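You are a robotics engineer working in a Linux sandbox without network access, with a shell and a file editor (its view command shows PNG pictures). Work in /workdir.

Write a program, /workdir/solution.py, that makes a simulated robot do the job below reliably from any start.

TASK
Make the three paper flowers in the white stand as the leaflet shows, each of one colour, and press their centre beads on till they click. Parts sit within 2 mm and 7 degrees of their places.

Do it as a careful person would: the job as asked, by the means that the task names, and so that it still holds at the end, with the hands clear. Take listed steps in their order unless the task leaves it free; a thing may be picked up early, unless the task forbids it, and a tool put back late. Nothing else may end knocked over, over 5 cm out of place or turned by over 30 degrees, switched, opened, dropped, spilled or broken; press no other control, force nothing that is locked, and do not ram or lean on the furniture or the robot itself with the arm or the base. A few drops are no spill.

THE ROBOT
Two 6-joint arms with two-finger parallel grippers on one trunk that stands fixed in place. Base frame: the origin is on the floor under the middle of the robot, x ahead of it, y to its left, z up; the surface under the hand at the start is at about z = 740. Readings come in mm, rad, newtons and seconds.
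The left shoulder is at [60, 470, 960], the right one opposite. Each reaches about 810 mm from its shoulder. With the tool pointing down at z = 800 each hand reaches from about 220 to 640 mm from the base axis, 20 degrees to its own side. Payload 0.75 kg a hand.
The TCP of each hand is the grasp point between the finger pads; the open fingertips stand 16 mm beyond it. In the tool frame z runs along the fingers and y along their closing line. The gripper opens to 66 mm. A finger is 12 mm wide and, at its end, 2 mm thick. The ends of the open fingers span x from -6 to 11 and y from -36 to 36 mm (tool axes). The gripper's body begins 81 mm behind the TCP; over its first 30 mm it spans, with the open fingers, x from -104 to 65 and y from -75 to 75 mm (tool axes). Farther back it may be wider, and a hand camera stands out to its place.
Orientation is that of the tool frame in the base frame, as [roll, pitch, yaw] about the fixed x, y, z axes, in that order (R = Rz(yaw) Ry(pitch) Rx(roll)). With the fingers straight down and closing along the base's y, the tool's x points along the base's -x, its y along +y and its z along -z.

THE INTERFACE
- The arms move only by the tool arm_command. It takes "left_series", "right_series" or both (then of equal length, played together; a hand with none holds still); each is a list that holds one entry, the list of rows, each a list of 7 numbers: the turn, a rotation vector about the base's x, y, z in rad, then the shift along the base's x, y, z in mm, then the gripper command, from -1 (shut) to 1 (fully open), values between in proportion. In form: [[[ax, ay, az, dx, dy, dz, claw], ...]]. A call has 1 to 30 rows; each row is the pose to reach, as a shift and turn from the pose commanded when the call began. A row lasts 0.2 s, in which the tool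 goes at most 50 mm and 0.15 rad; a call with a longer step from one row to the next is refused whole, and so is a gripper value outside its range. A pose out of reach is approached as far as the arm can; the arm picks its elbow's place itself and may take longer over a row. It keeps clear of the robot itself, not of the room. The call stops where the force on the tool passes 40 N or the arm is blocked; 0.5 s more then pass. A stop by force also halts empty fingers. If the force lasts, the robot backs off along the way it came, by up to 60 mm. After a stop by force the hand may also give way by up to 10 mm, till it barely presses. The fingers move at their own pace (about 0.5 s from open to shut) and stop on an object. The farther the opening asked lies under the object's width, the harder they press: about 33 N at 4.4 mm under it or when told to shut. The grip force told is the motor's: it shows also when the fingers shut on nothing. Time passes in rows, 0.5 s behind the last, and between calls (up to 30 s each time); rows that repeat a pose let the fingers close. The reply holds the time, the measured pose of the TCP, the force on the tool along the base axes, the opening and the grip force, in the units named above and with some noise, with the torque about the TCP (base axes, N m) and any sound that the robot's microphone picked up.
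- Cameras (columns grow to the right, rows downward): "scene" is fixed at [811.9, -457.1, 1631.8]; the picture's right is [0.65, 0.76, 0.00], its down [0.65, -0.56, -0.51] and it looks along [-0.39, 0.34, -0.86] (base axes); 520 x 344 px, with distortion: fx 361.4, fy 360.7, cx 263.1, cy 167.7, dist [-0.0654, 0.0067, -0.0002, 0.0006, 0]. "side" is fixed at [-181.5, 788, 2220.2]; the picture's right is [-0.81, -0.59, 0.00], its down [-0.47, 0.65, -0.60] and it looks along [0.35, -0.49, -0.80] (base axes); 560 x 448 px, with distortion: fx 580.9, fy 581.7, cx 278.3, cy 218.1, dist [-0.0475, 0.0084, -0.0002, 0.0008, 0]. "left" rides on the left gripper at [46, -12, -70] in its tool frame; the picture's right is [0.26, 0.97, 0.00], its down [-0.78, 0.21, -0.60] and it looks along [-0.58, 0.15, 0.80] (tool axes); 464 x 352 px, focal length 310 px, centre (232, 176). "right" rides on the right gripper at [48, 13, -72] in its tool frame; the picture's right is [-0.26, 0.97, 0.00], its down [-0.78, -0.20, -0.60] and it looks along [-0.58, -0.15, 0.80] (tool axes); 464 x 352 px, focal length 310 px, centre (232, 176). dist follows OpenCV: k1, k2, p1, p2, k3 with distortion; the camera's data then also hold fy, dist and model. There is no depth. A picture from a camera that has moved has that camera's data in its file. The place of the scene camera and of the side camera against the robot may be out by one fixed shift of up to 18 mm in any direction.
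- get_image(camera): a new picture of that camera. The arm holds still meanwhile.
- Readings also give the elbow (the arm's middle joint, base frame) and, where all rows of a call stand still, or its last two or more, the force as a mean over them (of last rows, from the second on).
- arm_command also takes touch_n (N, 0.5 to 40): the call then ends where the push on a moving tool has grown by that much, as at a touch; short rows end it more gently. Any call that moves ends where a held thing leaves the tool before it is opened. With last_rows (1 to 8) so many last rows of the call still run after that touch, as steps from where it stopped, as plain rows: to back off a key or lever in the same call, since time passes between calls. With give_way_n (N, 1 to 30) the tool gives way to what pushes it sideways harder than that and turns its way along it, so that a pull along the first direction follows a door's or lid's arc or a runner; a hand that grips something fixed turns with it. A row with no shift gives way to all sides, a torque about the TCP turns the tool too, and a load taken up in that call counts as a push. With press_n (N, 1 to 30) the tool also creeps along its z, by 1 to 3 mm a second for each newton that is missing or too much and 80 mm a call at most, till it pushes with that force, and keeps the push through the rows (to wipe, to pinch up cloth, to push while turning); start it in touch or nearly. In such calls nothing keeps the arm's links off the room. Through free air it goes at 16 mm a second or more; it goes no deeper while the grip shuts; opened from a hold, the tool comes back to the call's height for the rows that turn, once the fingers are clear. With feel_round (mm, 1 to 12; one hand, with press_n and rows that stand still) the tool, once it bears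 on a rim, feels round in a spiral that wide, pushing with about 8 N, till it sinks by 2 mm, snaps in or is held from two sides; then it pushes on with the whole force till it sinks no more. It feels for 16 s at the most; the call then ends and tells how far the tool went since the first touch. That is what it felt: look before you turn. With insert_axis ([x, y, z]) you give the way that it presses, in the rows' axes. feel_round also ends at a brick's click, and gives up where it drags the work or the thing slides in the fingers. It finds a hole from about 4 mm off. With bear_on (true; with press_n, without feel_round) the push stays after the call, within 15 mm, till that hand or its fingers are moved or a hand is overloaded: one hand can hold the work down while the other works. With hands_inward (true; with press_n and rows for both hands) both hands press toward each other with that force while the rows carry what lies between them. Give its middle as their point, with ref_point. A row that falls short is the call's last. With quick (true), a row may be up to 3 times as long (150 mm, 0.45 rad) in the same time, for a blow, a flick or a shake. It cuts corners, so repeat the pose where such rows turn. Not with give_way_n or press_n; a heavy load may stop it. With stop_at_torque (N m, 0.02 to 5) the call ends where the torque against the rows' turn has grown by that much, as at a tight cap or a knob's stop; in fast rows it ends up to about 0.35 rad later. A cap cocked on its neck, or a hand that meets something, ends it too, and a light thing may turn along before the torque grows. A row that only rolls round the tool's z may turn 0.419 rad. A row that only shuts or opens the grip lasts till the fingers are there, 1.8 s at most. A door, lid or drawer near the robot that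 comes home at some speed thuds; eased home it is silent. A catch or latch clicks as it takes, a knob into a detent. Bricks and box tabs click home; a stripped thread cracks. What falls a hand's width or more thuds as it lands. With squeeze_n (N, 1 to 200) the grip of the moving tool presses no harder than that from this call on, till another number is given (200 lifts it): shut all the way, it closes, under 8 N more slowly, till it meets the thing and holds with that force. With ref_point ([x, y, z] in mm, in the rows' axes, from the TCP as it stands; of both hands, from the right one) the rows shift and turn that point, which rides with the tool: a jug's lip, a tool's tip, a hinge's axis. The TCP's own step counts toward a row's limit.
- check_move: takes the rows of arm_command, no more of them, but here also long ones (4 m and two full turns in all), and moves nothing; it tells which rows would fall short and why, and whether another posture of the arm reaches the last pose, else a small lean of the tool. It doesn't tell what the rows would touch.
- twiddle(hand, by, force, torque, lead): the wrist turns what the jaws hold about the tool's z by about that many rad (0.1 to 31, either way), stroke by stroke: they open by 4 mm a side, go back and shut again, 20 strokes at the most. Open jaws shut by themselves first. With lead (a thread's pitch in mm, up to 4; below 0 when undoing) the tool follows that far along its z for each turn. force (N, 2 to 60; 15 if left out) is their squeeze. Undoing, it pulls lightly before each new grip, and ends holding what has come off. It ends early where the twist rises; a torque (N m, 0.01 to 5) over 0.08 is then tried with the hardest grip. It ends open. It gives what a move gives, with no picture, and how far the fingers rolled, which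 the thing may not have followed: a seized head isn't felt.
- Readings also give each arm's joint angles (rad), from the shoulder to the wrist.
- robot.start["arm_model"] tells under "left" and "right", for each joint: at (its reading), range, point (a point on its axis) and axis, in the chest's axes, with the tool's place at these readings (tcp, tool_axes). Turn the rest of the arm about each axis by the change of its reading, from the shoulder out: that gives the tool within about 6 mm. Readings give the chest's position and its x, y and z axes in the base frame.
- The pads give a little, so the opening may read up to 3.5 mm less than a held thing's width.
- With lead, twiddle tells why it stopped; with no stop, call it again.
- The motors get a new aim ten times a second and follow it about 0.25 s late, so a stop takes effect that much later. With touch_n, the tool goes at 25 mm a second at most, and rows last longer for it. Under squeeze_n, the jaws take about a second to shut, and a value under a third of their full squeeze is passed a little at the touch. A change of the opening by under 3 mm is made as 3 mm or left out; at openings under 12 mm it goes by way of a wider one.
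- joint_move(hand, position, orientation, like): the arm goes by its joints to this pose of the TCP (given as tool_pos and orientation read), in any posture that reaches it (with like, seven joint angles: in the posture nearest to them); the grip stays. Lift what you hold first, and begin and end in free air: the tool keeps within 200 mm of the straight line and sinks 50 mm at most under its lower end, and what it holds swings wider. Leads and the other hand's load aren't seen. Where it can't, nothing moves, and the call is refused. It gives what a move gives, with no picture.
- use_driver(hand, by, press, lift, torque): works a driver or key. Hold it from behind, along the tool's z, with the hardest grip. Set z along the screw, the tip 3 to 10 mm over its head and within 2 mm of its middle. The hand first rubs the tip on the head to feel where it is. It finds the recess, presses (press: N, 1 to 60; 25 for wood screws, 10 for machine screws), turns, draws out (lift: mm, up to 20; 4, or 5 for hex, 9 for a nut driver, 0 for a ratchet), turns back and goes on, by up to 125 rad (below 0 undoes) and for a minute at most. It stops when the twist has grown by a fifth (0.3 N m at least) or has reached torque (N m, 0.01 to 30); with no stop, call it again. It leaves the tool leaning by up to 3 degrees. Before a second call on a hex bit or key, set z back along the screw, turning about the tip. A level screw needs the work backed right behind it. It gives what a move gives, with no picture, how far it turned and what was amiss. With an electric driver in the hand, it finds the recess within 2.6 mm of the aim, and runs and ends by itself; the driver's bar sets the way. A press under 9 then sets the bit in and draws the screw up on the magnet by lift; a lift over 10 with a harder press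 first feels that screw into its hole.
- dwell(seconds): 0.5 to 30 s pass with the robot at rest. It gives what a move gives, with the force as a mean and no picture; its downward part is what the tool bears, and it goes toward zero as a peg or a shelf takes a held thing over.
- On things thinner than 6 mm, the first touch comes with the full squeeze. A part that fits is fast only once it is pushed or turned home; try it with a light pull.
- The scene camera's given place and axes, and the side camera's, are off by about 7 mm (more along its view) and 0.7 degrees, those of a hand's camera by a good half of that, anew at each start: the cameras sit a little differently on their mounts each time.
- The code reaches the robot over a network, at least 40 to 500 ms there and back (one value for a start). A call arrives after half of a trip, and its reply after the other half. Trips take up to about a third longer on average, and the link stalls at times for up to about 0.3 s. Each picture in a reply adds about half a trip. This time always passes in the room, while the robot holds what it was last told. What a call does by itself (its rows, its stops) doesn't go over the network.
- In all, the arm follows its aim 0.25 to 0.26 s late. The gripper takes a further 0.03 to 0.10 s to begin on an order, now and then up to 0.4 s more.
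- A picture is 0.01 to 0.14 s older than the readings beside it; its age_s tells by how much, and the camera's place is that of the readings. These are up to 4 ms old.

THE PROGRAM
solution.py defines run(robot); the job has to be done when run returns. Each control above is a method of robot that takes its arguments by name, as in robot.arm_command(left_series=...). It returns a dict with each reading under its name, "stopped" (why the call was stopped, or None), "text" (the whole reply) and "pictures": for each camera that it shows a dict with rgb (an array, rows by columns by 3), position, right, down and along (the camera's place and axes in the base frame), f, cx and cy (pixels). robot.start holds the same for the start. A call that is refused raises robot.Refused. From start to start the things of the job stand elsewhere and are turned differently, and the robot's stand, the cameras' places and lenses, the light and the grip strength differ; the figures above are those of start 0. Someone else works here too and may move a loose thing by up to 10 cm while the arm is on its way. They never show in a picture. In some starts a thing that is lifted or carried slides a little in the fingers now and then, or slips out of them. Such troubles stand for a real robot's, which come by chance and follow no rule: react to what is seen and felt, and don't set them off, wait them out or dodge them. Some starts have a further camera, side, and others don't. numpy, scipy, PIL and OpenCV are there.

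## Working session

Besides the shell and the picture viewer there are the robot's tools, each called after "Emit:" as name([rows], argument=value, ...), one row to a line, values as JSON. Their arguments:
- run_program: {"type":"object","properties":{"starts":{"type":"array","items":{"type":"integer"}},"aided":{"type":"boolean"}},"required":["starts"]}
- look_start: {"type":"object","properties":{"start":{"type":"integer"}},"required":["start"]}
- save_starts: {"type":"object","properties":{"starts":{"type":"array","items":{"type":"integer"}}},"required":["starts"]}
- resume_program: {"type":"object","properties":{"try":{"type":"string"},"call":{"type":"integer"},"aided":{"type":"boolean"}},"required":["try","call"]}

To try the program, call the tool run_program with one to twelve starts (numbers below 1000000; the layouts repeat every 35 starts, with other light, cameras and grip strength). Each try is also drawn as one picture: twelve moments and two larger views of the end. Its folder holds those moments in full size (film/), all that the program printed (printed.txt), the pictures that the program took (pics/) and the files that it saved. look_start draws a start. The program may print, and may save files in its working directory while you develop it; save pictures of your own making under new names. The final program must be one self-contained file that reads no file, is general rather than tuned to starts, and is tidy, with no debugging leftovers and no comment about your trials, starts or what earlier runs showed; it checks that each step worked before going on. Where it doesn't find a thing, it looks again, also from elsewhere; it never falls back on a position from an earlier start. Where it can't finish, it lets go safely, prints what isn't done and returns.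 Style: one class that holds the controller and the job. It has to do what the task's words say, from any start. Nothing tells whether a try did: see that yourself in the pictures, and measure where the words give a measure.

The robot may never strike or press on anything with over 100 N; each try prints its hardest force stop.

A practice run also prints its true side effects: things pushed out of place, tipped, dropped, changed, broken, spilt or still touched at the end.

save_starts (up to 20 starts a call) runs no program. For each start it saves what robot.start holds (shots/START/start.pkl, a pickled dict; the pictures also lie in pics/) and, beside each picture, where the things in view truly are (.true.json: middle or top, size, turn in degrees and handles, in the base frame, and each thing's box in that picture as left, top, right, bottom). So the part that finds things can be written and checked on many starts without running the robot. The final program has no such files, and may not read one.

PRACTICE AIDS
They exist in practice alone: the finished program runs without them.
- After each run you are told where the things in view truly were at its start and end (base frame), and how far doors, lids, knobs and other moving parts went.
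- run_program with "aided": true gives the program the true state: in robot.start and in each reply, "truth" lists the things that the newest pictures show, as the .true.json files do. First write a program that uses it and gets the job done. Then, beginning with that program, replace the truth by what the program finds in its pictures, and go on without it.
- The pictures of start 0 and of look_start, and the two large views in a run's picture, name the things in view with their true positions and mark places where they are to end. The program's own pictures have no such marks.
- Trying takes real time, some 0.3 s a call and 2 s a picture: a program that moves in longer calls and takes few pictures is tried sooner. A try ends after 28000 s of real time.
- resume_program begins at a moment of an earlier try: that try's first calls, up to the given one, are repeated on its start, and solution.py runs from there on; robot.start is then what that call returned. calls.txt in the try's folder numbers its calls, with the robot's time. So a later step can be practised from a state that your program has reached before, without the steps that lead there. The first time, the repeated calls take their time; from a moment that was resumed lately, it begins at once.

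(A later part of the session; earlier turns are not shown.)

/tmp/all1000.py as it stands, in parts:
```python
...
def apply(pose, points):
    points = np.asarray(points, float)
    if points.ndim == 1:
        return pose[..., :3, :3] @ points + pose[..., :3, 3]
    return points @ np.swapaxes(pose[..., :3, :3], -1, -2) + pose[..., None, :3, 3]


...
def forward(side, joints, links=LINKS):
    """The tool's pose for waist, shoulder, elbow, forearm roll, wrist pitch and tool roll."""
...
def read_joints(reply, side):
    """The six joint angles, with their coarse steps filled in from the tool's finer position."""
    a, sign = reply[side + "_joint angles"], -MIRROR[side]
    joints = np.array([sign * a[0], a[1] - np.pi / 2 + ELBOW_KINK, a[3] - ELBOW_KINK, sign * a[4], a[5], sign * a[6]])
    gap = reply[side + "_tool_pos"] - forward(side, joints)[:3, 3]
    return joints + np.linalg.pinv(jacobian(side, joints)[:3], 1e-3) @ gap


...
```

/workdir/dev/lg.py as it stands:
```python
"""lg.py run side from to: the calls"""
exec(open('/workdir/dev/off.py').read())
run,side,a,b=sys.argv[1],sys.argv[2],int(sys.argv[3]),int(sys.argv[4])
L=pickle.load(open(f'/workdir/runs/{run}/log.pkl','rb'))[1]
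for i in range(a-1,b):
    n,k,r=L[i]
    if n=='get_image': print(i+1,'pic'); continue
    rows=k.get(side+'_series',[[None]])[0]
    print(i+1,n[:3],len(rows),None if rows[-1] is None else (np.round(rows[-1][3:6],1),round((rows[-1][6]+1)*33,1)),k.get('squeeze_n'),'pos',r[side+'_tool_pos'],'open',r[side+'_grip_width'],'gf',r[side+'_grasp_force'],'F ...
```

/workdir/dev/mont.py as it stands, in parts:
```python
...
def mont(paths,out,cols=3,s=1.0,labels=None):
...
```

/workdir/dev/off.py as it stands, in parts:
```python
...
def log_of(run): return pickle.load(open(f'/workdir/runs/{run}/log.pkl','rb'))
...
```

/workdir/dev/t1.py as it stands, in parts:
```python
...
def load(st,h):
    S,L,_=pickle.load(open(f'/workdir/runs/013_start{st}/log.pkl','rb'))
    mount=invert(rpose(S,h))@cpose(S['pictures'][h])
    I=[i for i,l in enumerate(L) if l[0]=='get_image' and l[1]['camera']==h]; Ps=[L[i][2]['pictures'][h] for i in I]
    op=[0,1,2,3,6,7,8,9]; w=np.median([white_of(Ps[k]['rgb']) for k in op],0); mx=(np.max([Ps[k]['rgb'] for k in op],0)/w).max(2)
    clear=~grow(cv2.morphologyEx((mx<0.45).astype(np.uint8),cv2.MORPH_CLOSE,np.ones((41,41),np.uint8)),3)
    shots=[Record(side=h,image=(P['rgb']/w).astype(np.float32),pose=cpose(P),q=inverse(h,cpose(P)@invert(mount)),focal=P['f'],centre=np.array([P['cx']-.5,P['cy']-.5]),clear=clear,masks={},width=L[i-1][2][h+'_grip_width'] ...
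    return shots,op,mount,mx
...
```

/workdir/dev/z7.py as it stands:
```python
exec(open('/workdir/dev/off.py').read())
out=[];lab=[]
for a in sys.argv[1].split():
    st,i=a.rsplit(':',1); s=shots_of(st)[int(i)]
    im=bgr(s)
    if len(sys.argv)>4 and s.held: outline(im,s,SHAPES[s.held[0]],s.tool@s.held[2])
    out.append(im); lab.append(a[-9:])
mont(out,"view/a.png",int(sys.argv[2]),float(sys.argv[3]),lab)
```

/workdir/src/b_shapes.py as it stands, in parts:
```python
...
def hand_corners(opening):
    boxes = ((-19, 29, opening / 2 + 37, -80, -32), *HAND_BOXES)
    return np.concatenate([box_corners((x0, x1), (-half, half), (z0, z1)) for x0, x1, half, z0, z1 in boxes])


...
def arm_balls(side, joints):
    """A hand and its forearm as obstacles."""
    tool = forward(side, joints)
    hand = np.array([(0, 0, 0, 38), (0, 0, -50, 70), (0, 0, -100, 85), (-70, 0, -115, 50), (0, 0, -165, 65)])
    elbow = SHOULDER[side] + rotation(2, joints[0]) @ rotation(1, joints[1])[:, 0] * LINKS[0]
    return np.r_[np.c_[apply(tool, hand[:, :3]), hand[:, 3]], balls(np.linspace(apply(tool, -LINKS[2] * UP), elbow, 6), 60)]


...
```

View /workdir/view/a.png

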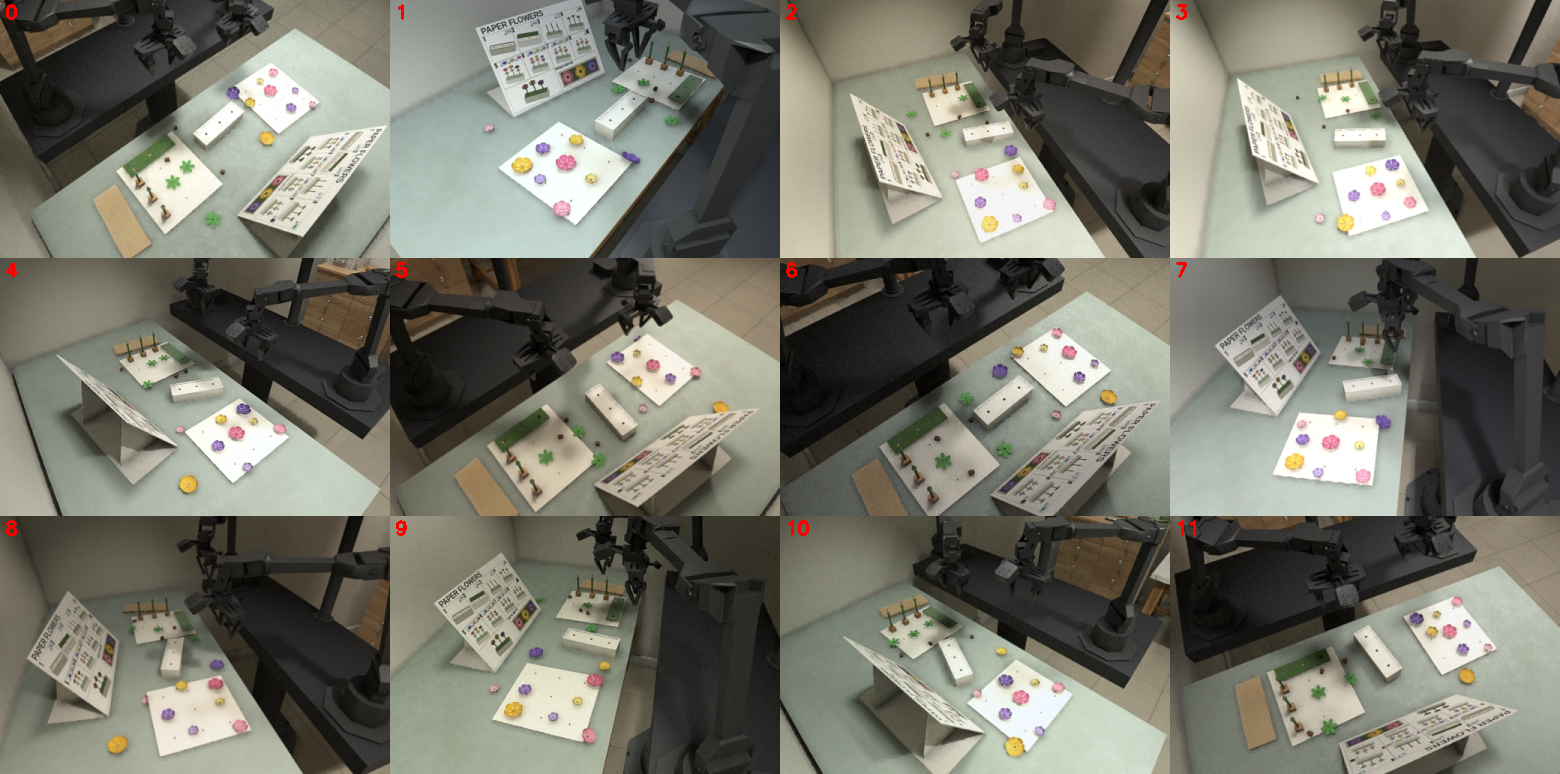

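```bash
cd /workdir; cat > dev/x2.py <<'E'
exec(open('/workdir/dev/off.py').read())
# scene pictures rectified onto the table plane, right part
ims=[];lab=[]
for st in range(35):
    d=json.load(open(f'/workdir/shots/{st}/pics/000_scene.json')); im=cv2.imread(f'/workdir/shots/{st}/pics/000_scene.png')
    if st==0: print(d.keys())
    xs=np.arange(1100,100,-5.); ys=np.arange(-200,-1000,-5.)
    Y,X=np.meshgrid(ys,xs); P=np.dstack([X,Y,X*0+740])-np.array(d['position'])
    R=np.array([d['right'],d['down'],d['along']]); Q=P@R.T; x,y=Q[...,0]/Q[...,2],Q[...,1]/Q[...,2]
    k=d.get('dist',[0]*5); r=x*x+y*y; g=1+k[0]*r+k[1]*r*r
    o=cv2.remap(im,(d['f']*x*g+d['cx']).astype(np.float32),(d.get('fy',d['f'])*y*g+d['cy']).astype(np.float32),cv2.INTER_LINEAR)
    for yy in (-600,-700): cv2.line(o,(int((-200-yy)/5),0),(int((-200-yy)/5),200),(0,0,255),1)
    ims.append(o); lab.append(str(st))
mont(ims,'view/a.png',9,1.0,lab)
L=log_of('033_start71')[1]
for i in (841,844,847,850,852,856,865):
    r=L[i-1][2]; j=read_joints(r,'right'); T=forward('right',j); c=apply(T,hand_corners(66)); b=arm_balls('right',j)
    print(i,c[:,1].min().round(),(b[:5,1]-b[:5,3]).round(),b[5:,1].round())
E
python3 dev/x2.py; grep -n "def hand_corners" -B22 -A14 src/b_shapes.py | cut -d- -f2-; grep -n "^OVERVIEW" -A8 src/*.py; grep -n "^GRID" src/*.py
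```

```text
dict_keys(['position', 'right', 'down', 'along', 'f', 'cx', 'cy', 'fy', 'dist', 'model', 'age_s'])
841 -668.0 [-541. -595. -631. -651. -639.] [-589. -577. -564. -552. -540. -528.]
844 -683.0 [-519. -585. -633. -660. -656.] [-614. -600. -585. -571. -556. -542.]
847 -667.0 [-522. -583. -626. -657. -643.] [-598. -582. -566. -549. -533. -517.]
850 -687.0 [-521. -586. -634. -659. -656.] [-614. -593. -572. -552. -531. -510.]
852 -674.0 [-521. -583. -628. -656. -646.] [-602. -584. -565. -547. -529. -510.]
856 -668.0 [-524. -584. -627. -657. -643.] [-597. -580. -562. -544. -526. -508.]
865 -698.0 [-525. -590. -638. -656. -660.] [-618. -604. -589. -575. -561. -546.]
        pieces.append(np.r_[box_corners((-15, 20), (7, 37), (-32,)), box_corners((-15, 29), (7, 37), (-52,))])
    return make_shape([(piece + [0, opening / 2, 0]) * [1, sign, 1] for piece in pieces for sign in (1, -1)])


# How far beyond the TCP the fingertips meet a thing.
TIP = 18.5
# The hand behind the fingers, as boxes (x from, x to, half width, z from, z to): slides, camera, bracket, wrist.
HAND_BOXES = ((-32, 32, 75, -115, -78), (20, 68, 36, -115, -60), (-106, -20, 26, -142, -88), (-45, 45, 50, -245, -111))


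def hand_gap(points, opening):
    """At least how far points, given in the tool frame, lie from the hand."""
    x, y, z = points[..., 0], np.abs(points[..., 1]), points[..., 2]
    back, out = np.maximum(16 - z, 0), y - opening / 2
    gap = np.max([z - TIP, back - 52, 0.98 * (x - 8.7 - 0.2 * back), 0.94 * (-1.4 - 0.35 * back - x),
                  -out, 0.92 * (out - 2 - 0.41 * back)], 0)
    for x0, x1, half, z0, z1 in ((-19, 29, opening / 2 + 37, -80, -32), *HAND_BOXES):
        beyond = np.array([np.maximum(x0 - x, x - x1), y - half, np.maximum(z0 - z, z - z1)])
        gap = np.minimum(gap, np.sqrt((np.maximum(beyond, 0) ** 2).sum(0)) + np.minimum(beyond.max(0), 0))
    return gap


170:def hand_corners(opening):
    boxes = ((-19, 29, opening / 2 + 37, -80, -32), *HAND_BOXES)
    return np.concatenate([box_corners((x0, x1), (-half, half), (z0, z1)) for x0, x1, half, z0, z1 in boxes])


def body_gap(side, poses, opening):
    """How far the hand keeps from the robot's own stand and from the arm's base, at poses as they are read."""
    corners, angles = apply(poses, np.r_[finger_ends(opening), hand_corners(opening)]), np.linspace(0, np.pi / 2, 7)
    beyond = (corners - BODY_EDGE) @ np.array([np.cos(angles), 0 * angles, np.sin(angles)])
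    edge = beyond.reshape(len(poses), -1, 8, len(angles)).min(2).max(2) - [14, 14, 2, 8, -3, 8, -8]
    offsets = corners - SHOULDER[side] + 60 * UP
    offsets[..., 2] = np.maximum(offsets[..., 2], 0)
    return np.minimum(edge.min(1), length(offsets).min(1) - 95)


src/d_head.py:10:OVERVIEW = {
src/d_head.py-11-    "left": ((480, 385, 1105, 15, 35), (405, 200, 1020, 20, 40), (490, 260, 980, 30, 50), (335, -80, 975, 35, 50),
src/d_head.py-12-             (290, 105, 1000, 110, 50), (330, 330, 960, 175, 15), (300, 425, 1075, 160, 15),
src/d_head.py-13-             (465, 385, 1030, -170, 20), (480, 315, 1020, -160, 20), (445, 155, 990, -140, 15)),
src/d_head.py-14-    "right": ((470, -415, 1065, -20, 30), (550, -410, 1035, -15, 45), (545, -235, 1010, -25, 50),
src/d_head.py-15-              (385, -85, 980, -20, 50), (310, 110, 1035, -50, 50), (440, -115, 1080, -75, 30),
src/d_head.py-16-              (530, -300, 990, -110, 35), (370, -50, 985, -145, 5), (480, -240, 985, 200, 5), (300, -205, 1050, 150, 20)),
src/d_head.py-17-}
src/d_head.py-18-# The tool's tilts (degrees), with their costs, at which its camera looks down on a thing, or at it from the side.
src/c2_find.py:7:GRID = np.stack(np.meshgrid(np.arange(200, 841, CELL), np.arange(-560, 561, CELL), indexing="ij"), -1)
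```

View /workdir/view/a.png

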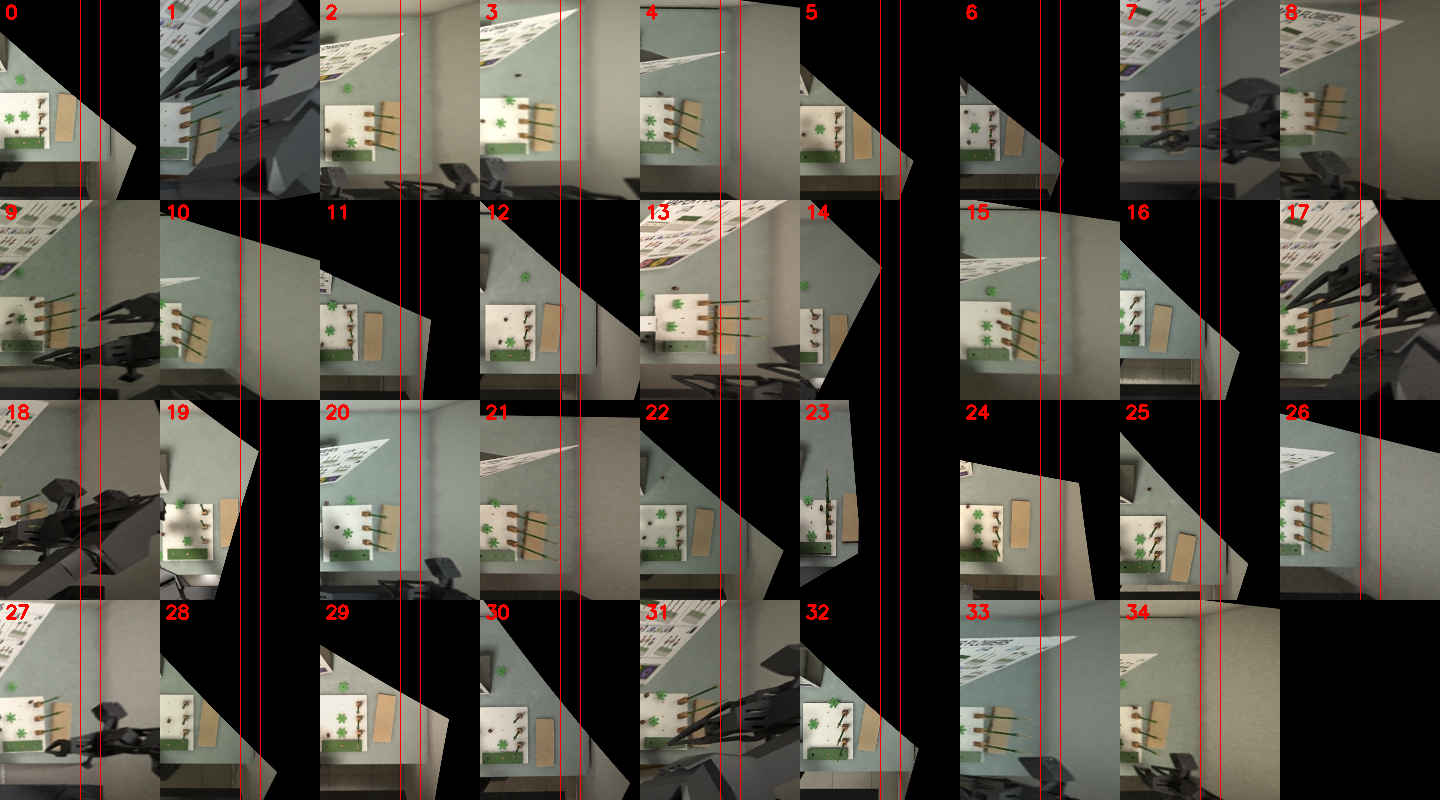

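```bash
cd /workdir; grep -n "BODY_EDGE =" -B2 -A2 src/*.py; python3 - <<'E'
exec(open('/workdir/dev/off.py').read())
for run in sorted(glob.glob('/workdir/runs/033_*')):
    L=pickle.load(open(run+'/log.pkl','rb'))[1]
    ys=np.array([apply(forward('right',read_joints(r,'right')),hand_corners(66))[:,1].min() for n,k,r in L if n!='get_image' and isinstance(r,dict)])
    print(run[-7:],np.sort(ys)[:4].round(),ys[:22].min().round(),ys[-1].round())
E
grep -n "Trouble\|^A \|put down\|shove" runs/033_start73/trace.txt | cut -c1-150 | head -50
```

```text
src/a_geometry.py-33-JOINT_SLACK = np.array([0.12, 0.015, 0.12, 0.12, 0.06, 0.06])
src/a_geometry.py-34-# The upper front edge of the robot's own stand, which it won't bring a hand close to.
src/a_geometry.py:35:BODY_EDGE = np.array([173.0, 0.0, 834.0])
src/a_geometry.py-36-# How stiff the joints are, in N m a rad.
src/a_geometry.py-37-STIFFNESS = np.array([43.0, 265.0, 227.0, 10.0, 37.0, 10.0])
start64 [-618. -618. -618. -617.] -525.0 -542.0
start65 [-556. -556. -556. -556.] -525.0 -541.0
start66 [-611. -611. -609. -609.] -524.0 -540.0
start67 [-667. -667. -664. -664.] -525.0 -533.0
start68 [-556. -555. -555. -555.] -525.0 -539.0
start69 [-560. -560. -560. -560.] -525.0 -526.0
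start71 [-698. -698. -698. -698.] -525.0 -557.0
start72 [-667. -667. -663. -663.] -525.0 -556.0
start73 [-621. -620. -618. -618.] -524.0 -528.0
start74 [-543. -543. -543. -543.] -525.0 -543.0
start83 [-668. -668. -667. -667.] -525.0 -545.0
start94 [-620. -620. -620. -619.] -524.0 -527.0
189:Trouble: the collar isn't where it was.
263:Trouble: the collar missed the pin.
280:Trouble: the collar missed the pin.
282:Trouble: the collar sits badly in the fingers.
284:put down [320.0, 40.0, 740.0] tilt 0.0 az 0 yaw 30.0 [328.9, 45.4, 762.3] tilt 14.0 az 30 yaw -149.4 8.5
697:Trouble: the stand has moved.
715:Trouble: the stand has moved.
733:Trouble: the small cup isn't in its place.
752:Trouble: the stand has moved.
770:Trouble: the middle cup isn't in its place.
788:Trouble: no grasp is found for a yellow middle cup.
797:Trouble: there is no way to push the middle cup free.
804:Trouble: no grasp is found for a yellow middle cup.
811:Trouble: there is no way to push the middle cup free.
818:Trouble: no grasp is found for a yellow middle cup.
825:Trouble: there is no way to push the middle cup free.
832:Trouble: no grasp is found for a yellow middle cup.
841:Trouble: there is no way to push the middle cup free.
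850:Trouble: no grasp is found for a yellow middle cup.
857:Trouble: there is no way to push the middle cup free.
864:Trouble: no grasp is found for a yellow middle cup.
871:Trouble: there is no way to push the middle cup free.
```

```bash
cd /workdir; grep -n "Trouble\|^A \|put down\|shove" runs/033_start94/trace.txt | cut -c1-150 | head -30; grep -n "card seat\|nudge" runs/033_start64/trace.txt | cut -c1-170
```

```text
188:put down [284.0, -128.0, 740.0] tilt 0.0 az 0 yaw 30.0 [287.9, -120.9, 760.4] tilt 23.8 az -120 yaw -119.6 8.7
495:Trouble: the fingers missed the middle cup.
572:Trouble: the left arm stopped (stopped in row 3 (left hand): the held thing left the tool; the commanded pose is now the measured one).
578:Trouble: neither hand gets to the spot.
586:Trouble: neither hand gets to the spot.
592:Trouble: neither hand gets to the spot.
598:Trouble: neither hand gets to the spot.
604:Trouble: neither hand gets to the spot.
610:Trouble: neither hand gets to the spot.
616:Trouble: neither hand gets to the spot.
622:Trouble: neither hand gets to the spot.
628:Trouble: neither hand gets to the spot.
634:Trouble: neither hand gets to the spot.
640:Trouble: neither hand gets to the spot.
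646:Trouble: neither hand gets to the spot.
652:Trouble: neither hand gets to the spot.
658:Trouble: neither hand gets to the spot.
664:Trouble: neither hand gets to the spot.
752:put down [284.0, -140.0, 740.0] tilt 0.0 az 0 yaw 0.0 [296.0, -140.0, 759.9] tilt 34.0 az 180 yaw 180.0 8.7
818:put down [272.0, -8.0, 740.0] tilt 0.0 az 0 yaw 0.0 [278.9, -15.5, 762.9] tilt 48.0 az 135 yaw -45.0 9.1
40:card seat [[-0.1, -0.7, -0.0], [-0.1, -0.5, -0.0]] 0.009 rim z 789.7
```

```bash
cd /workdir; sed -n 670,797p runs/033_start73/trace.txt | cut -c1-150 | grep -v "^travel\|lowered"; sed -n 548,580p runs/033_start94/trace.txt | cut -c1-150 | grep -v "^travel"
```

```text
   pic 149 call 682 left went_in
load hidden
   pic 150 call 684 left pin_shows
pin score 0.99
blocked 36.0 33.2
== call 687 t 1208 small yellow
   pic 151 call 688 left close_views
pin score 0.99
lean yellow [-1.   1.1  0. ]
petals small yellow spin -1.5 plain 0.26 False
   pic 152 call 690 left views_of
pin score 0.01
lean yellow None
   pic 153 call 692 left views_of
pin score 0.03
lean yellow None
   pic 154 call 694 left views_of
   pic 155 call 696 left views_of
   pic 156 call 698 left views_of
   pic 157 call 700 left views_of
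rim [12.4  3.5] 0.9
rim [1.4 8.8] 0.0
rim [8.1 5.1] 1.1
rim [5.3 7.6] 1.9
stand [462.0, 12.0, 787.0] tilt 0.0 az 0 yaw 164.0 False
Trouble: the stand has moved.
== call 700 t 1221 small yellow
   pic 158 call 702 left views_of
pin score 0.01
lean yellow None
   pic 159 call 704 left views_of
pin score 0.03
lean yellow None
   pic 160 call 706 left views_of
   pic 161 call 708 left views_of
   pic 162 call 710 left views_of
   pic 163 call 712 left views_of
rim [5.6 1.4] 3.2
rim [4.  2.5] 1.3
rim [11.3  3.9] 1.9
rim [ 8.7 10.7] 1.6
stand [470.0, 10.0, 787.0] tilt 0.0 az 0 yaw 164.0 False
Trouble: the stand has moved.
== call 712 t 1235 small yellow
   pic 164 call 714 left views_of
pin score 0.01
lean yellow None
   pic 165 call 716 left views_of
pin score 0.01
lean yellow None
   pic 166 call 718 left views_of
   pic 167 call 720 left views_of
   pic 168 call 722 left views_of
   pic 169 call 724 left views_of
rim [11.   1.1] 5.9
rim [2.9 1.1] 1.0
rim [11.8  3.8] 2.0
rim [ 7.6 11.7] 3.3
stand [471.6, 8.7, 787.0] tilt 0.0 az 0 yaw 165.0 True
Trouble: the small cup isn't in its place.
== call 724 t 1251 middle yellow
  [725] heard: thud
   pic 170 call 726 left views_of
pin score 0.93
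lean yellow [10.3 -2.   0. ]
petals middle yellow spin 29.3 plain 0.80 False
   pic 171 call 728 left views_of
pin score 1.0
lean yellow [10.7 -1.5  0. ]
petals middle yellow spin 29.3 plain 0.82 False
   pic 172 call 730 left views_of
   pic 173 call 732 left views_of
   pic 174 call 734 left views_of
   pic 175 call 736 left views_of
rim [27.1  0.6] 5.9
rim [15.2 18. ] 11.9
stand [484.0, 6.0, 787.0] tilt 0.0 az 0 yaw 164.4 True
Trouble: the stand has moved.
== call 736 t 1266 middle yellow
   pic 176 call 738 left views_of
pin score 1.0
lean yellow [-2.4  0.6  0. ]
petals middle yellow spin 29.8 plain 0.84 False
   pic 177 call 740 left views_of
pin score 1.0
lean yellow [-1.7  1.6  0. ]
petals middle yellow spin 30.0 plain 0.82 False
   pic 178 call 742 left views_of
   pic 179 call 744 left views_of
   pic 180 call 746 left views_of
   pic 181 call 748 left views_of
rim [25.3  0.5] 5.8
rim [15.1 19.6] 11.0
stand [483.5, 6.5, 787.0] tilt 0.0 az 0 yaw 164.4 True
Trouble: the middle cup isn't in its place.
== call 748 t 1282 large yellow
   pic 182 call 750 left views_of
pin score 1.0
lean yellow [-1.7  0.9  0. ]
petals large yellow spin -0.1 plain 0.85 True
== call 750 t 1286 middle yellow
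   pic 183 call 752 left views_of
   pic 184 call 754 left views_of
   pic 185 call 757 left views_of
loose yellow [654. -46.] 745.0 middle 0.071 [655.6, -48.1, 739.0] tilt 9.1 az 133 yaw 15.0
patches [(0.79, [654.0, -46.0, 755.0]), (0.47, [614.0, -16.0, 755.0]), (0.27, [594.0, 6.0, 797.0])]
   pic 186 call 760 right views_of
   pic 187 call 763 left views_of
loose yellow [654. -44.] 745.0 middle 0.07 [655.0, -46.5, 741.3] tilt 6.0 az -81 yaw 15.4
== call 763 t 1315 middle yellow
Trouble: no grasp is found for a yellow middle cup.
== call 764 t 1322 middle yellow
implausible lead right [-2. -1. 40. -1. -1. -2.] [[-5.  8.  4. -3. -3. -9.]
 [ 4. 38. 22.  1.  3.  2.]]
   pic 188 call 768 right views_of
   pic 189 call 771 left views_of
loose yellow [656. -46.] 745.0 middle 0.063 [654.8, -46.6, 741.5] tilt 6.4 az -79 yaw 15.4
== call 771 t 1339 middle yellow
Trouble: there is no way to push the middle cup free.
depth 4.7
  lowered 7 [ 0.7 -0.8 -1.8]
  lowered 4 [-0.7  0.5 -2.6]
   pic 134 call 597 left over_pin
through 193 0.73 [-0.7 -0.4  0. ]
  lowered 2 [0.4 0.1 1.2]
  lowered 0 [-1.   1.1 -3.4]
  lowered -2 [-0.   1.5 -1.6]
  lowered -4.5 [0.9 0.2 1.6]
   pic 135 call 603 left went_in
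load hidden
  lowered -4.7 [0.7 0.5 1.7]
   pic 136 call 605 left pin_shows
pin score 0.98
== call 608 t 1152 small pink
   pic 137 call 609 left close_views
pin score 1.0
lean pink [-0.1 -0.3  0. ]
petals small pink spin 20.0 plain 0.78 True
   pic 138 call 613 left take_hold
pin score 1.0
take hold small left [ 2.  -0.7  4.7] 30.5
  [621] stopped in row 3 (left hand): the held thing left the tool; the commanded pose is now the measured one
Trouble: the left arm stopped (stopped in row 3 (left hand): the held thing left the tool; the commanded pose is now the measured one).
== call 625 t 1187 small pink
   pic 139 call 626 left close_views
pin score 1.0
lean pink [-0.2 -0.7  0. ]
petals small pink spin 24.0 plain 0.83 True
Trouble: neither hand gets to the spot.
== call 627 t 1189 small pink
implausible lead left [ -1.  16. -10.   6.   9.  -8.] [[-4.  7.  7. -2. -1. -2.]
```

```bash
cd /workdir; cat > dev/tr.py <<'E'
"""tr.py run name-substring : the truth of some things over time, when it changes"""
import pickle,sys,numpy as np
L=pickle.load(open(f'/workdir/runs/{sys.argv[1]}/log.pkl','rb'))[1]
last={}
a,b=(int(sys.argv[3]),int(sys.argv[4])) if len(sys.argv)>3 else (0,10**9)
for i,(n,k,r) in enumerate(L):
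    if not isinstance(r,dict) or not r.get('truth'): continue
    T=r['truth']
    if i==0 or not last: print(T[0])
    for t in T:
        if sys.argv[2] in t['name']:
            key=t.get('id',t['name']); v=np.r_[t.get('middle',t.get('top')),t['turn'] if 'turn' in t else 0]
            seen=last.setdefault(key,[])
            if not any(np.abs(v-w).max()<0.9 for w in seen[-3:]):
                seen.append(v)
                if a<=i+1<=b: print(i+1,key,v.round(1))
E
python3 dev/tr.py 033_start64 card | cut -c1-300 | head -30
```

```text
{'name': 'white flower stand', 'centre': [462.0, -20.0, 763.0], 'size': [210.0, 68.0, 47.0], 'yaw': -98.0, 'tilt': 0, 'foot_top_z': [740.0, 787.0]}Traceback (most recent call last):
  File "/workdir/dev/tr.py", line 16, in <module>
    if a<=i+1<=b: print(i+1,key,v.round(1))
                                ~~~~~~~^^^
TypeError: unsupported operand type(s) for *: 'NoneType' and 'float'
```

```bash
cd /workdir; cat > dev/tr.py <<'E'
"""tr.py run name-substring [from to]: the truth of some things over time, when it changes"""
import pickle,sys,numpy as np
L=pickle.load(open(f'/workdir/runs/{sys.argv[1]}/log.pkl','rb'))[1]
seen=[]
a,b=(int(sys.argv[3]),int(sys.argv[4])) if len(sys.argv)>3 else (0,10**9)
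for i,(n,k,r) in enumerate(L):
    if not isinstance(r,dict) or not r.get('truth'): continue
    for t in r['truth']:
        if any(w in t['name'] for w in sys.argv[2].split(',')):
            v=np.r_[t['centre'],t.get('yaw',0),t.get('tilt',0)]
            if not any(nm==t['name'] and np.abs(v-w).max()<1.1 for nm,w in seen):
                seen.append((t['name'],v))
                if a<=i+1<=b: print(i+1,t['name'],v.round(1).tolist(),t.get('foot_top_z'))
E
python3 dev/tr.py 033_start64 card; python3 dev/tr.py 033_start73 stand,cup,stem 660 760; python3 dev/z7.py "033_start73:149 033_start73:150 033_start73:151 033_start73:152 033_start73:153 033_start73:170 033_start73:176 033_start73:182 033_start73:187" 3 0.9
```

```text
1 moss card [382.0, -300.0, 757.0, -90.0, 0.0] [756.0, 759.0]
52 moss card [381.0, -302.0, 791.0, -90.0, 0.0] [789.0, 793.0]
54 moss card [423.0, -66.0, 875.0, 120.0, 21.0] [839.0, 910.0]
55 moss card [410.0, 4.0, 819.0, 82.0, 3.0] [811.0, 826.0]
57 moss card [397.0, -47.0, 817.0, 81.0, 3.0] [809.0, 824.0]
59 moss card [460.0, -22.0, 799.0, 82.0, 3.0] [792.0, 806.0]
61 moss card [464.0, -20.0, 795.0, 82.0, 3.0] [788.0, 802.0]
64 moss card [464.0, -19.0, 793.0, 82.0, 2.0] [787.0, 798.0]
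65 moss card [463.0, -20.0, 791.0, 82.0, 2.0] [787.0, 796.0]
66 moss card [463.0, -20.0, 787.0, 82.0, 3.0] [784.0, 790.0]
660 small petal cup [400.0, 251.0, 787.0, -44.0, 5.0] [779.0, 794.0]
662 small petal cup [454.0, 5.0, 964.0, -180.0, 13.0] [954.0, 974.0]
663 small petal cup [449.0, -31.0, 908.0, 164.0, 7.0] [900.0, 916.0]
665 small petal cup [487.0, 8.0, 901.0, 165.0, 1.0] [895.0, 907.0]
666 small petal cup [483.0, 5.0, 901.0, 165.0, 1.0] [895.0, 907.0]
667 small petal cup [484.0, 4.0, 904.0, 165.0, 0.0] [898.0, 910.0]
670 small petal cup [482.0, 5.0, 899.0, 165.0, 1.0] [893.0, 905.0]
676 small petal cup [484.0, 3.0, 900.0, 165.0, 1.0] [894.0, 907.0]
679 small petal cup [483.0, 4.0, 894.0, 164.0, 1.0] [888.0, 900.0]
681 small petal cup [483.0, 4.0, 892.0, 164.0, 0.0] [886.0, 898.0]
683 small petal cup [482.0, 5.0, 889.0, 165.0, 0.0] [883.0, 896.0]
685 middle petal cup [482.0, 4.0, 883.0, -107.0, 3.0] [875.0, 891.0]
685 small petal cup [482.0, 4.0, 885.0, 163.0, 3.0] [878.0, 892.0]
687 middle petal cup [482.0, 6.0, 909.0, -107.0, 2.0] [902.0, 916.0]
687 small petal cup [482.0, 6.0, 911.0, 163.0, 2.0] [905.0, 918.0]
689 middle petal cup [478.0, 15.0, 911.0, -121.0, 5.0] [902.0, 920.0]
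689 small petal cup [478.0, 15.0, 913.0, 148.0, 5.0] [905.0, 921.0]
691 middle petal cup [465.0, 2.0, 915.0, -78.0, 13.0] [904.0, 926.0]
691 small petal cup [464.0, 2.0, 917.0, -167.0, 13.0] [908.0, 927.0]
693 middle petal cup [521.0, 33.0, 1007.0, -122.0, 6.0] [998.0, 1015.0]
693 small petal cup [520.0, 33.0, 1009.0, 148.0, 6.0] [1001.0, 1017.0]
695 middle petal cup [439.0, 9.0, 982.0, -92.0, 23.0] [968.0, 995.0]
695 small petal cup [437.0, 9.0, 984.0, 178.0, 23.0] [972.0, 995.0]
697 middle petal cup [406.0, 53.0, 1009.0, -106.0, 1.0] [1002.0, 1016.0]
697 small petal cup [406.0, 52.0, 1012.0, 164.0, 1.0] [1005.0, 1018.0]
699 middle petal cup [305.0, 49.0, 982.0, -92.0, 24.0] [968.0, 996.0]
699 small petal cup [303.0, 49.0, 984.0, 178.0, 24.0] [972.0, 996.0]
701 middle petal cup [456.0, 17.0, 916.0, -107.0, 0.0] [910.0, 923.0]
701 small petal cup [456.0, 17.0, 919.0, 164.0, 0.0] [913.0, 925.0]
703 middle petal cup [443.0, 15.0, 912.0, -92.0, 24.0] [898.0, 927.0]
703 small petal cup [442.0, 14.0, 914.0, 178.0, 24.0] [902.0, 926.0]
705 middle petal cup [502.0, 40.0, 1005.0, -121.0, 8.0] [995.0, 1014.0]
705 small petal cup [500.0, 41.0, 1007.0, 149.0, 8.0] [999.0, 1015.0]
707 middle petal cup [419.0, 18.0, 983.0, -92.0, 24.0] [968.0, 997.0]
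707 small petal cup [417.0, 17.0, 984.0, 178.0, 24.0] [972.0, 997.0]
709 middle petal cup [384.0, 61.0, 1007.0, -107.0, 1.0] [1000.0, 1014.0]
709 small petal cup [382.0, 61.0, 1010.0, 163.0, 1.0] [1003.0, 1016.0]
711 middle petal cup [285.0, 56.0, 983.0, -91.0, 24.0] [968.0, 998.0]
711 small petal cup [283.0, 55.0, 985.0, 178.0, 24.0] [972.0, 997.0]
713 middle petal cup [466.0, 18.0, 920.0, -122.0, 2.0] [912.0, 927.0]
713 small petal cup [464.0, 18.0, 922.0, 149.0, 2.0] [916.0, 929.0]
715 middle petal cup [451.0, 7.0, 912.0, -76.0, 16.0] [900.0, 925.0]
715 small petal cup [449.0, 6.0, 914.0, -167.0, 16.0] [904.0, 925.0]
717 middle petal cup [507.0, 40.0, 1005.0, -121.0, 8.0] [995.0, 1016.0]
717 small petal cup [505.0, 41.0, 1008.0, 149.0, 8.0] [999.0, 1016.0]
719 middle petal cup [426.0, 16.0, 982.0, -91.0, 24.0] [967.0, 997.0]
719 small petal cup [423.0, 16.0, 983.0, 178.0, 24.0] [971.0, 996.0]
721 middle petal cup [392.0, 59.0, 1006.0, -106.0, 3.0] [998.0, 1013.0]
721 small petal cup [390.0, 59.0, 1008.0, 164.0, 3.0] [1001.0, 1015.0]
723 middle petal cup [289.0, 56.0, 982.0, -91.0, 24.0] [967.0, 998.0]
723 small petal cup [287.0, 55.0, 984.0, 178.0, 24.0] [971.0, 996.0]
725 middle petal cup [655.0, -51.0, 746.0, -46.0, 0.0] [740.0, 753.0]
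725 small petal cup [624.0, -30.0, 746.0, -17.0, 0.0] [740.0, 752.0]
725 middle petal cup [551.0, -16.0, 864.0, 12.0, 0.0] [858.0, 871.0]
```

View /workdir/view/a.png

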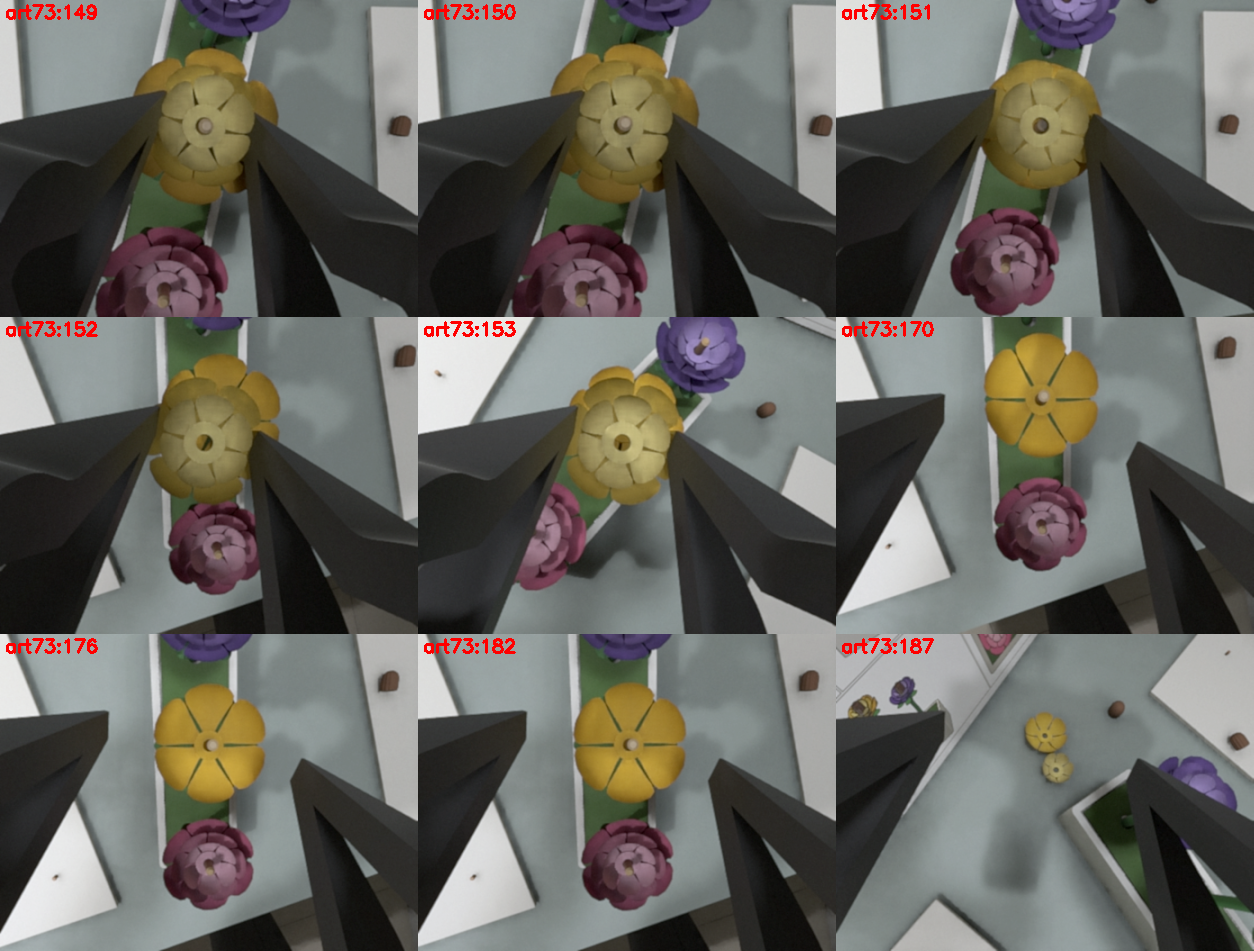

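```bash
cd /workdir; grep -h -c "^blocked" runs/033_*/trace.txt | tr '\n' ' '; grep "^blocked" runs/03[0-3]_*/trace.txt | cut -c6-80; sed -n 650,670p runs/033_start73/trace.txt | cut -c1-140; cat > dev/x3.py <<'E'
import pickle,glob,re,numpy as np,os
for run in sorted(glob.glob('/workdir/runs/0[23][0-9]_*')):
    if not os.path.exists(run+'/trace.txt') or not os.path.exists(run+'/log.pkl'): continue
    T=open(run+'/trace.txt').read().split('\n')
    if not any(l.startswith('card seat') for l in T): continue
    L=pickle.load(open(run+'/log.pkl','rb'))[1]; call=None; out=[]
    for l in T:
        m=re.match(r'   pic (\d+) call (\d+)',l)
        if m: pic,call=int(m[1]),int(m[2])
        if l.startswith('card seat') and call<=len(L):
            tr=L[call-1][2].get('truth')
            if tr:
                c=[t for t in tr if 'card' in t['name']]
                if c: out.append(f"{pic}:{l[10:].split(']]')[0].replace('[','').replace(']','').replace(', -0.0,',' |').replace(', 0.0,',' |')[:26]} z{c[0]['foot_top_z'][1]:.0f}")
    if out: print(run[14:].replace('start',''),' ; '.join(out))
E
python3 dev/x3.py | tail -75
```

```text
0 0 0 0 0 0 0 0 1 0 0 0 030_start37/trace.txt:blocked 66.0 63.9
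030_start37/trace.txt:blocked 66.0 63.9
030_start37/trace.txt:blocked 66.0 63.6
030_start37/trace.txt:blocked 66.0 63.6
030_start37/trace.txt:blocked 66.0 64.2
030_start37/trace.txt:blocked 66.0 63.6
030_start37/trace.txt:blocked 66.0 63.6
030_start37/trace.txt:blocked 66.0 63.9
030_start37/trace.txt:blocked 66.0 63.6
030_start37/trace.txt:blocked 66.0 63.9
030_start37/trace.txt:blocked 66.0 63.9
030_start37/trace.txt:blocked 66.0 64.2
030_start38/trace.txt:blocked 50 23.5
030_start38/trace.txt:blocked 50 24.4
031_start46/trace.txt:blocked 43.0 41.3
031_start46/trace.txt:blocked 27 24.8
033_start73/trace.txt:blocked 36.0 33.2
   pic 145 call 654 left pick
check small [399.5, 253.4, 748.0] tilt 0.0 az 0 yaw 15.3 -> [399.0, 253.7, 748.0] tilt 0.0 az 0 yaw 16.2 0.061
shut small left 29.1 miss [ 0.6 -0.7  0. ] [403.8, 249.1, 766.7] tilt 30.0 az 136 yaw 136.2
   pic 146 call 661 left pick
load small moved [-0.3 -0.1  0. ] turn [ 0.  -0.   0.4] miss 0.085 shown 0.88 29.1
== call 661 t 1160 small yellow
travel left 980 3.4 573
   pic 147 call 664 left peek
load small moved [-0.8  0.3  1.4] turn [ 1.7  6.1 -0.3] miss 0.028 shown 0.86 29.1
pin score 1.0
sight [0.  1.4 0. ]
depth 3.4
  lowered 7 [ 0.1 -0.5 -1. ]
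  lowered 4 [-0.2 -0.2 -0.6]
   pic 148 call 674 left over_pin
through 173 0.89 [ 0.2 -1.3  0. ]
  lowered 2 [0.3 0.2 1.3]
  lowered 0 [-0.7  1.3 -2.7]
  lowered -2 [-0.6  1.4 -0.8]
  lowered -4.5 [-0.1  1.  -0.3]
   pic 149 call 682 left went_in
032_52 25:-0.1, -0.5 | -0.2, -3.6, - z790 ; 26:-0.5, -0.1 | -0.5, -1.0, - z790 ; 27:0.2, 0.4 | 0.2, 0.8, -0.0 z787
032_53 33:0.1, -0.1 | 0.1, 0.4, -0.0 z787
032_54 25:-0.1, -0.1 | -0.1, 0.1, 0. z787
032_55 25:-0.6, 0.0 | -0.6, -0.1, -0 z787
032_56 25:0.1, 0.5 | 0.1, 0.3, -0.0 z787
032_57 25:-0.0, 0.1 | -0.0, -0.9, -0 z790 ; 26:0.3 | -0.0, 0.3, 0.4, -0.0 z787
032_58 25:0.5, -0.7 | 0.5, 0.5, 0.0 z790 ; 26:-0.4, 0.2 | -0.4, 0.3, -0. z787
032_59 25:-0.2, 0.4 | -0.2, 0.5, -0. z787
032_60 25:-0.3, 1.3 | -0.3 | 0.0 z790 ; 26:0.8, -0.9 | 0.8, -0.8, 0.0 z787 ; 27:-1.1, 0.5 | -1.1, 0.5, 0.0 z787 ; 28:0.0, 0.2 | 0.0, 0.4, 0.0 z787
032_61 25:6.8, -0.2 | 6.8, 1.5, 0.0 z790 ; 26:4.7, -0.3 | 4.7, 1.1, -0.0 z790 ; 27:5.5, -0.2 | 5.5, 0.6, 0.0 z787 ; 28:5.8, -0.1 | 5.8, 0.3, 0.0 z787 ; 29:5.7, -0.1 | 5.7 | 0.0 z787 ; 30:-0.7, 0.1 | -0.7, 0.1, 0.0 z787
032_62 25:-0.0, -0.1, 0.0 | -0.4, -0 z787
032_63 24:-0.3 | -0.0, -0.3, 0.2, -0 z787
033_64 25:-0.1, -0.7 | -0.1, -0.5, - z790
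033_65 25:0.1, 0.4 | 0.1, -0.5, -0.0 z787
033_66 25:0.7, -0.1 | 0.7, 0.2, -0.0 z787
033_67 25:0.7, 0.1 | 0.7, -0.4, 0.0 z787
033_69 25:1.0, 0.5 | 1.0, 0.9, -0.0 z787 ; 26:0.9, 0.4 | 0.9, 0.7, -0.0 z787 ; 27:-0.4 | -0.0, -0.4, 0.4, -0 z787
033_71 38:0.2, 0.3 | 0.2, -0.5, -0.0 z787
033_72 25:0.5, 2.1 | 0.4, -0.4, -0.0 z790 ; 26:0.1, 0.3 | 0.1, -0.3, -0.0 z787
033_73 25:-0.0, -2.1 | -0.0, -1.6, - z790 ; 26:-0.1, 0.3 | -0.1, -0.2, -0 z787
033_83 25:-0.0, 0.2 | -0.0, -0.4, -0 z787
033_94 25:-0.5, 0.0 | -0.5, 2.0, -0. z790 ; 26:0.3, -0.7 | 0.3, -0.6, -0. z787
```

```bash
cd /workdir; python3 dev/lg.py 033_start73 left 679 688 | cut -c1-150; python3 - <<'E'
import pickle,glob,numpy as np,collections
D=collections.defaultdict(list)
for run in sorted(glob.glob('/workdir/runs/033_*')):
    L=pickle.load(open(run+'/log.pkl','rb'))[1]
    for i,(n,k,r) in enumerate(L[:-1]):
        if n=='arm_command' and k.get('squeeze_n')==5 and isinstance(r,dict):
            s='left' if 'left_series' in k else 'right'; ask=round((k[s+'_series'][0][-1][6]+1)*33,1)
            if r[s+'_tool_pos'][2]>850: D[ask].append((round(r[s+'_grip_width']-ask,1),round(L[i+1][2][s+'_grip_width']-ask,1),r[s+'_grasp_force']))
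for a,v in sorted(D.items()):
    v=np.array(v); print(a,len(v),np.sort(v[:,0])[:5],np.sort(v[:,1])[:5],v[:,0].max(),np.sort(v[:,2])[-3:])
E
grep -n "^PLAY\|^STACK\|^TWISTS\|^ASKEW\|^GRASPS" -A7 src/b_shapes.py | cut -c1-190 | head -60
```

```text
679 arm 2 (array([ 0.5,  3.2, -5. ]), 0.0) None pos [470.1, 1.3, 903.7] open 29.1 gf 2.8 F [2.1, -4.2, 0.5]
680 arm 2 (array([ 1. , -1.9, -1.5]), 0.0) None pos [470.1, 1.4, 903.6] open 29.1 gf 3.0 F [-2.7, 4.7, 0.9]
681 arm 2 (array([-0.4,  1. , -5.4]), 0.0) None pos [470.5, 1.1, 901.6] open 29.1 gf 3.2 F [1.0, -1.2, 1.6]
682 pic
683 arm 2 (array([-4.8, -1.4, -1.8]), 0.0) None pos [468.8, 1.2, 899.0] open 29.1 gf 3.1 F [1.1, -1.2, 1.0]
684 pic
685 arm 3 (array([0., 0., 0.]), 36.0) 5 pos [468.7, 1.3, 898.7] open 33.2 gf 0.1 F [-0.6, -1.2, 0.8]
686 arm 4 (array([ 2.2, -0.4, 16.7]), 36.0) None pos [469.4, 1.9, 906.4] open 33.2 gf 0.0 F [-2.1, 3.7, -0.9]
687 arm 4 (array([-1.6, -0.6, 29.9]), 36.0) None pos [469.2, 2.6, 925.2] open 33.4 gf 0.0 F [0.6, -1.0, -3.1]
688 pic
238:GRASPS = {
239-    "card": grasp_table(54, OPEN, 6, 2, pinches(
240-        {(x, 1.5): (x / 40) ** 2 for x in (0, 25, -25, 50, -50, 75, -75)}, {0: 0},
241-        {20: 0, 10: 0.1, 30: 0.1, 0: 0.4, 38: 0.5, 45: 1.2, -15: 1, -30: 1.5, -42: 2}, {5.6: 0, 1.0: 4})),
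242-    "stem": grasp_table(7, 36, 8, 24, pinches({(0, 79): 0}, {0: 0}, {55: 0, 48: 0.3, 62: 0.4}, {6.4: 0}),
243-                        pinches({(78, 0): 0}, {0: 0, 180: 0}, SIDE_TILTS, {5.5: 0}, ON_SIDE)),
244-    "bead": grasp_table(15, 30, 15, 24,
245-                        pinches({(0, 11): 0}, {0: 0}, {30: 0, 22: 0.2, 38: 0.2, 12: 0.7, 45: 0.8, 53: 2.0}, {5.3: 0}),
--
258:PLAY = {"collar": 12, "large": 10, "middle": 5, "small": 5, "bead": 4.5}
259-# Grasps for turning a part there.
260:TWISTS = {kind: grasp_table(GRASPS[kind].width, GRASPS[kind].width + PLAY[kind], GRASPS[kind].squeeze, 6,
261-                            pinches({(0, height): 0}, {30: 0}, {30: 0, 20: 0.2, 38: 0.2, 5: 0.6, 46: 0.6}, {depth: 0}))
262-          for kind, height, depth in (("collar", 7.3, 6), ("large", 12, 6), ("middle", 12, 3.5), ("small", 11, 3.5))}
263-
264-# The parts of a flower in the leaflet's order: height over the stem's foot, turn from the stand's row,
265-# and how far over that height the part is let go.
266:STACK = {"stem": (0.0, 0.0, 0.0), "collar": (100.0, SIXTH / 2, 3.0), "large": (107.8, 0.0, 4.0),
267-         "middle": (110.8, SIXTH / 2, 7.0), "small": (113.8, 0.0, 7.5), "bead": (116.8, 0.0, 3.2)}
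268-# Each flower's colour, its place along the stand's row, which runs to the robot's left, and its hole's depth.
269-FLOWERS = (("pink", PITCH, 39.0), ("purple", -PITCH, 39.0), ("yellow", 0.0, 21.0))
270-ROUND = ("stem", "bead")
271-NAMES = {"card": "card", "stem": "stem", "collar": "collar", "bead": "bead", **{kind: kind + " cup" for kind in CUPS}}
272-# How deep a stem is led into its hole, and how far over the table a part is let go.
273-ENTRY = 14.0
--
284:ASKEW = 0.07
285-ASLANT = 3.0
286-# How far over its seat a bead lies before it clicks.
287-UNCLICKED = 1.3
288-# The opening with which upright fingertips straddle a bead's dome.
289-STRADDLE = 7.5
290-# The force with which the fingertips bear on a thing to draw it along, in N.
291-NUDGE = 2.0Traceback (most recent call last):
  File "<stdin>", line 8, in <module>
KeyError: 'right_grip_width'
```

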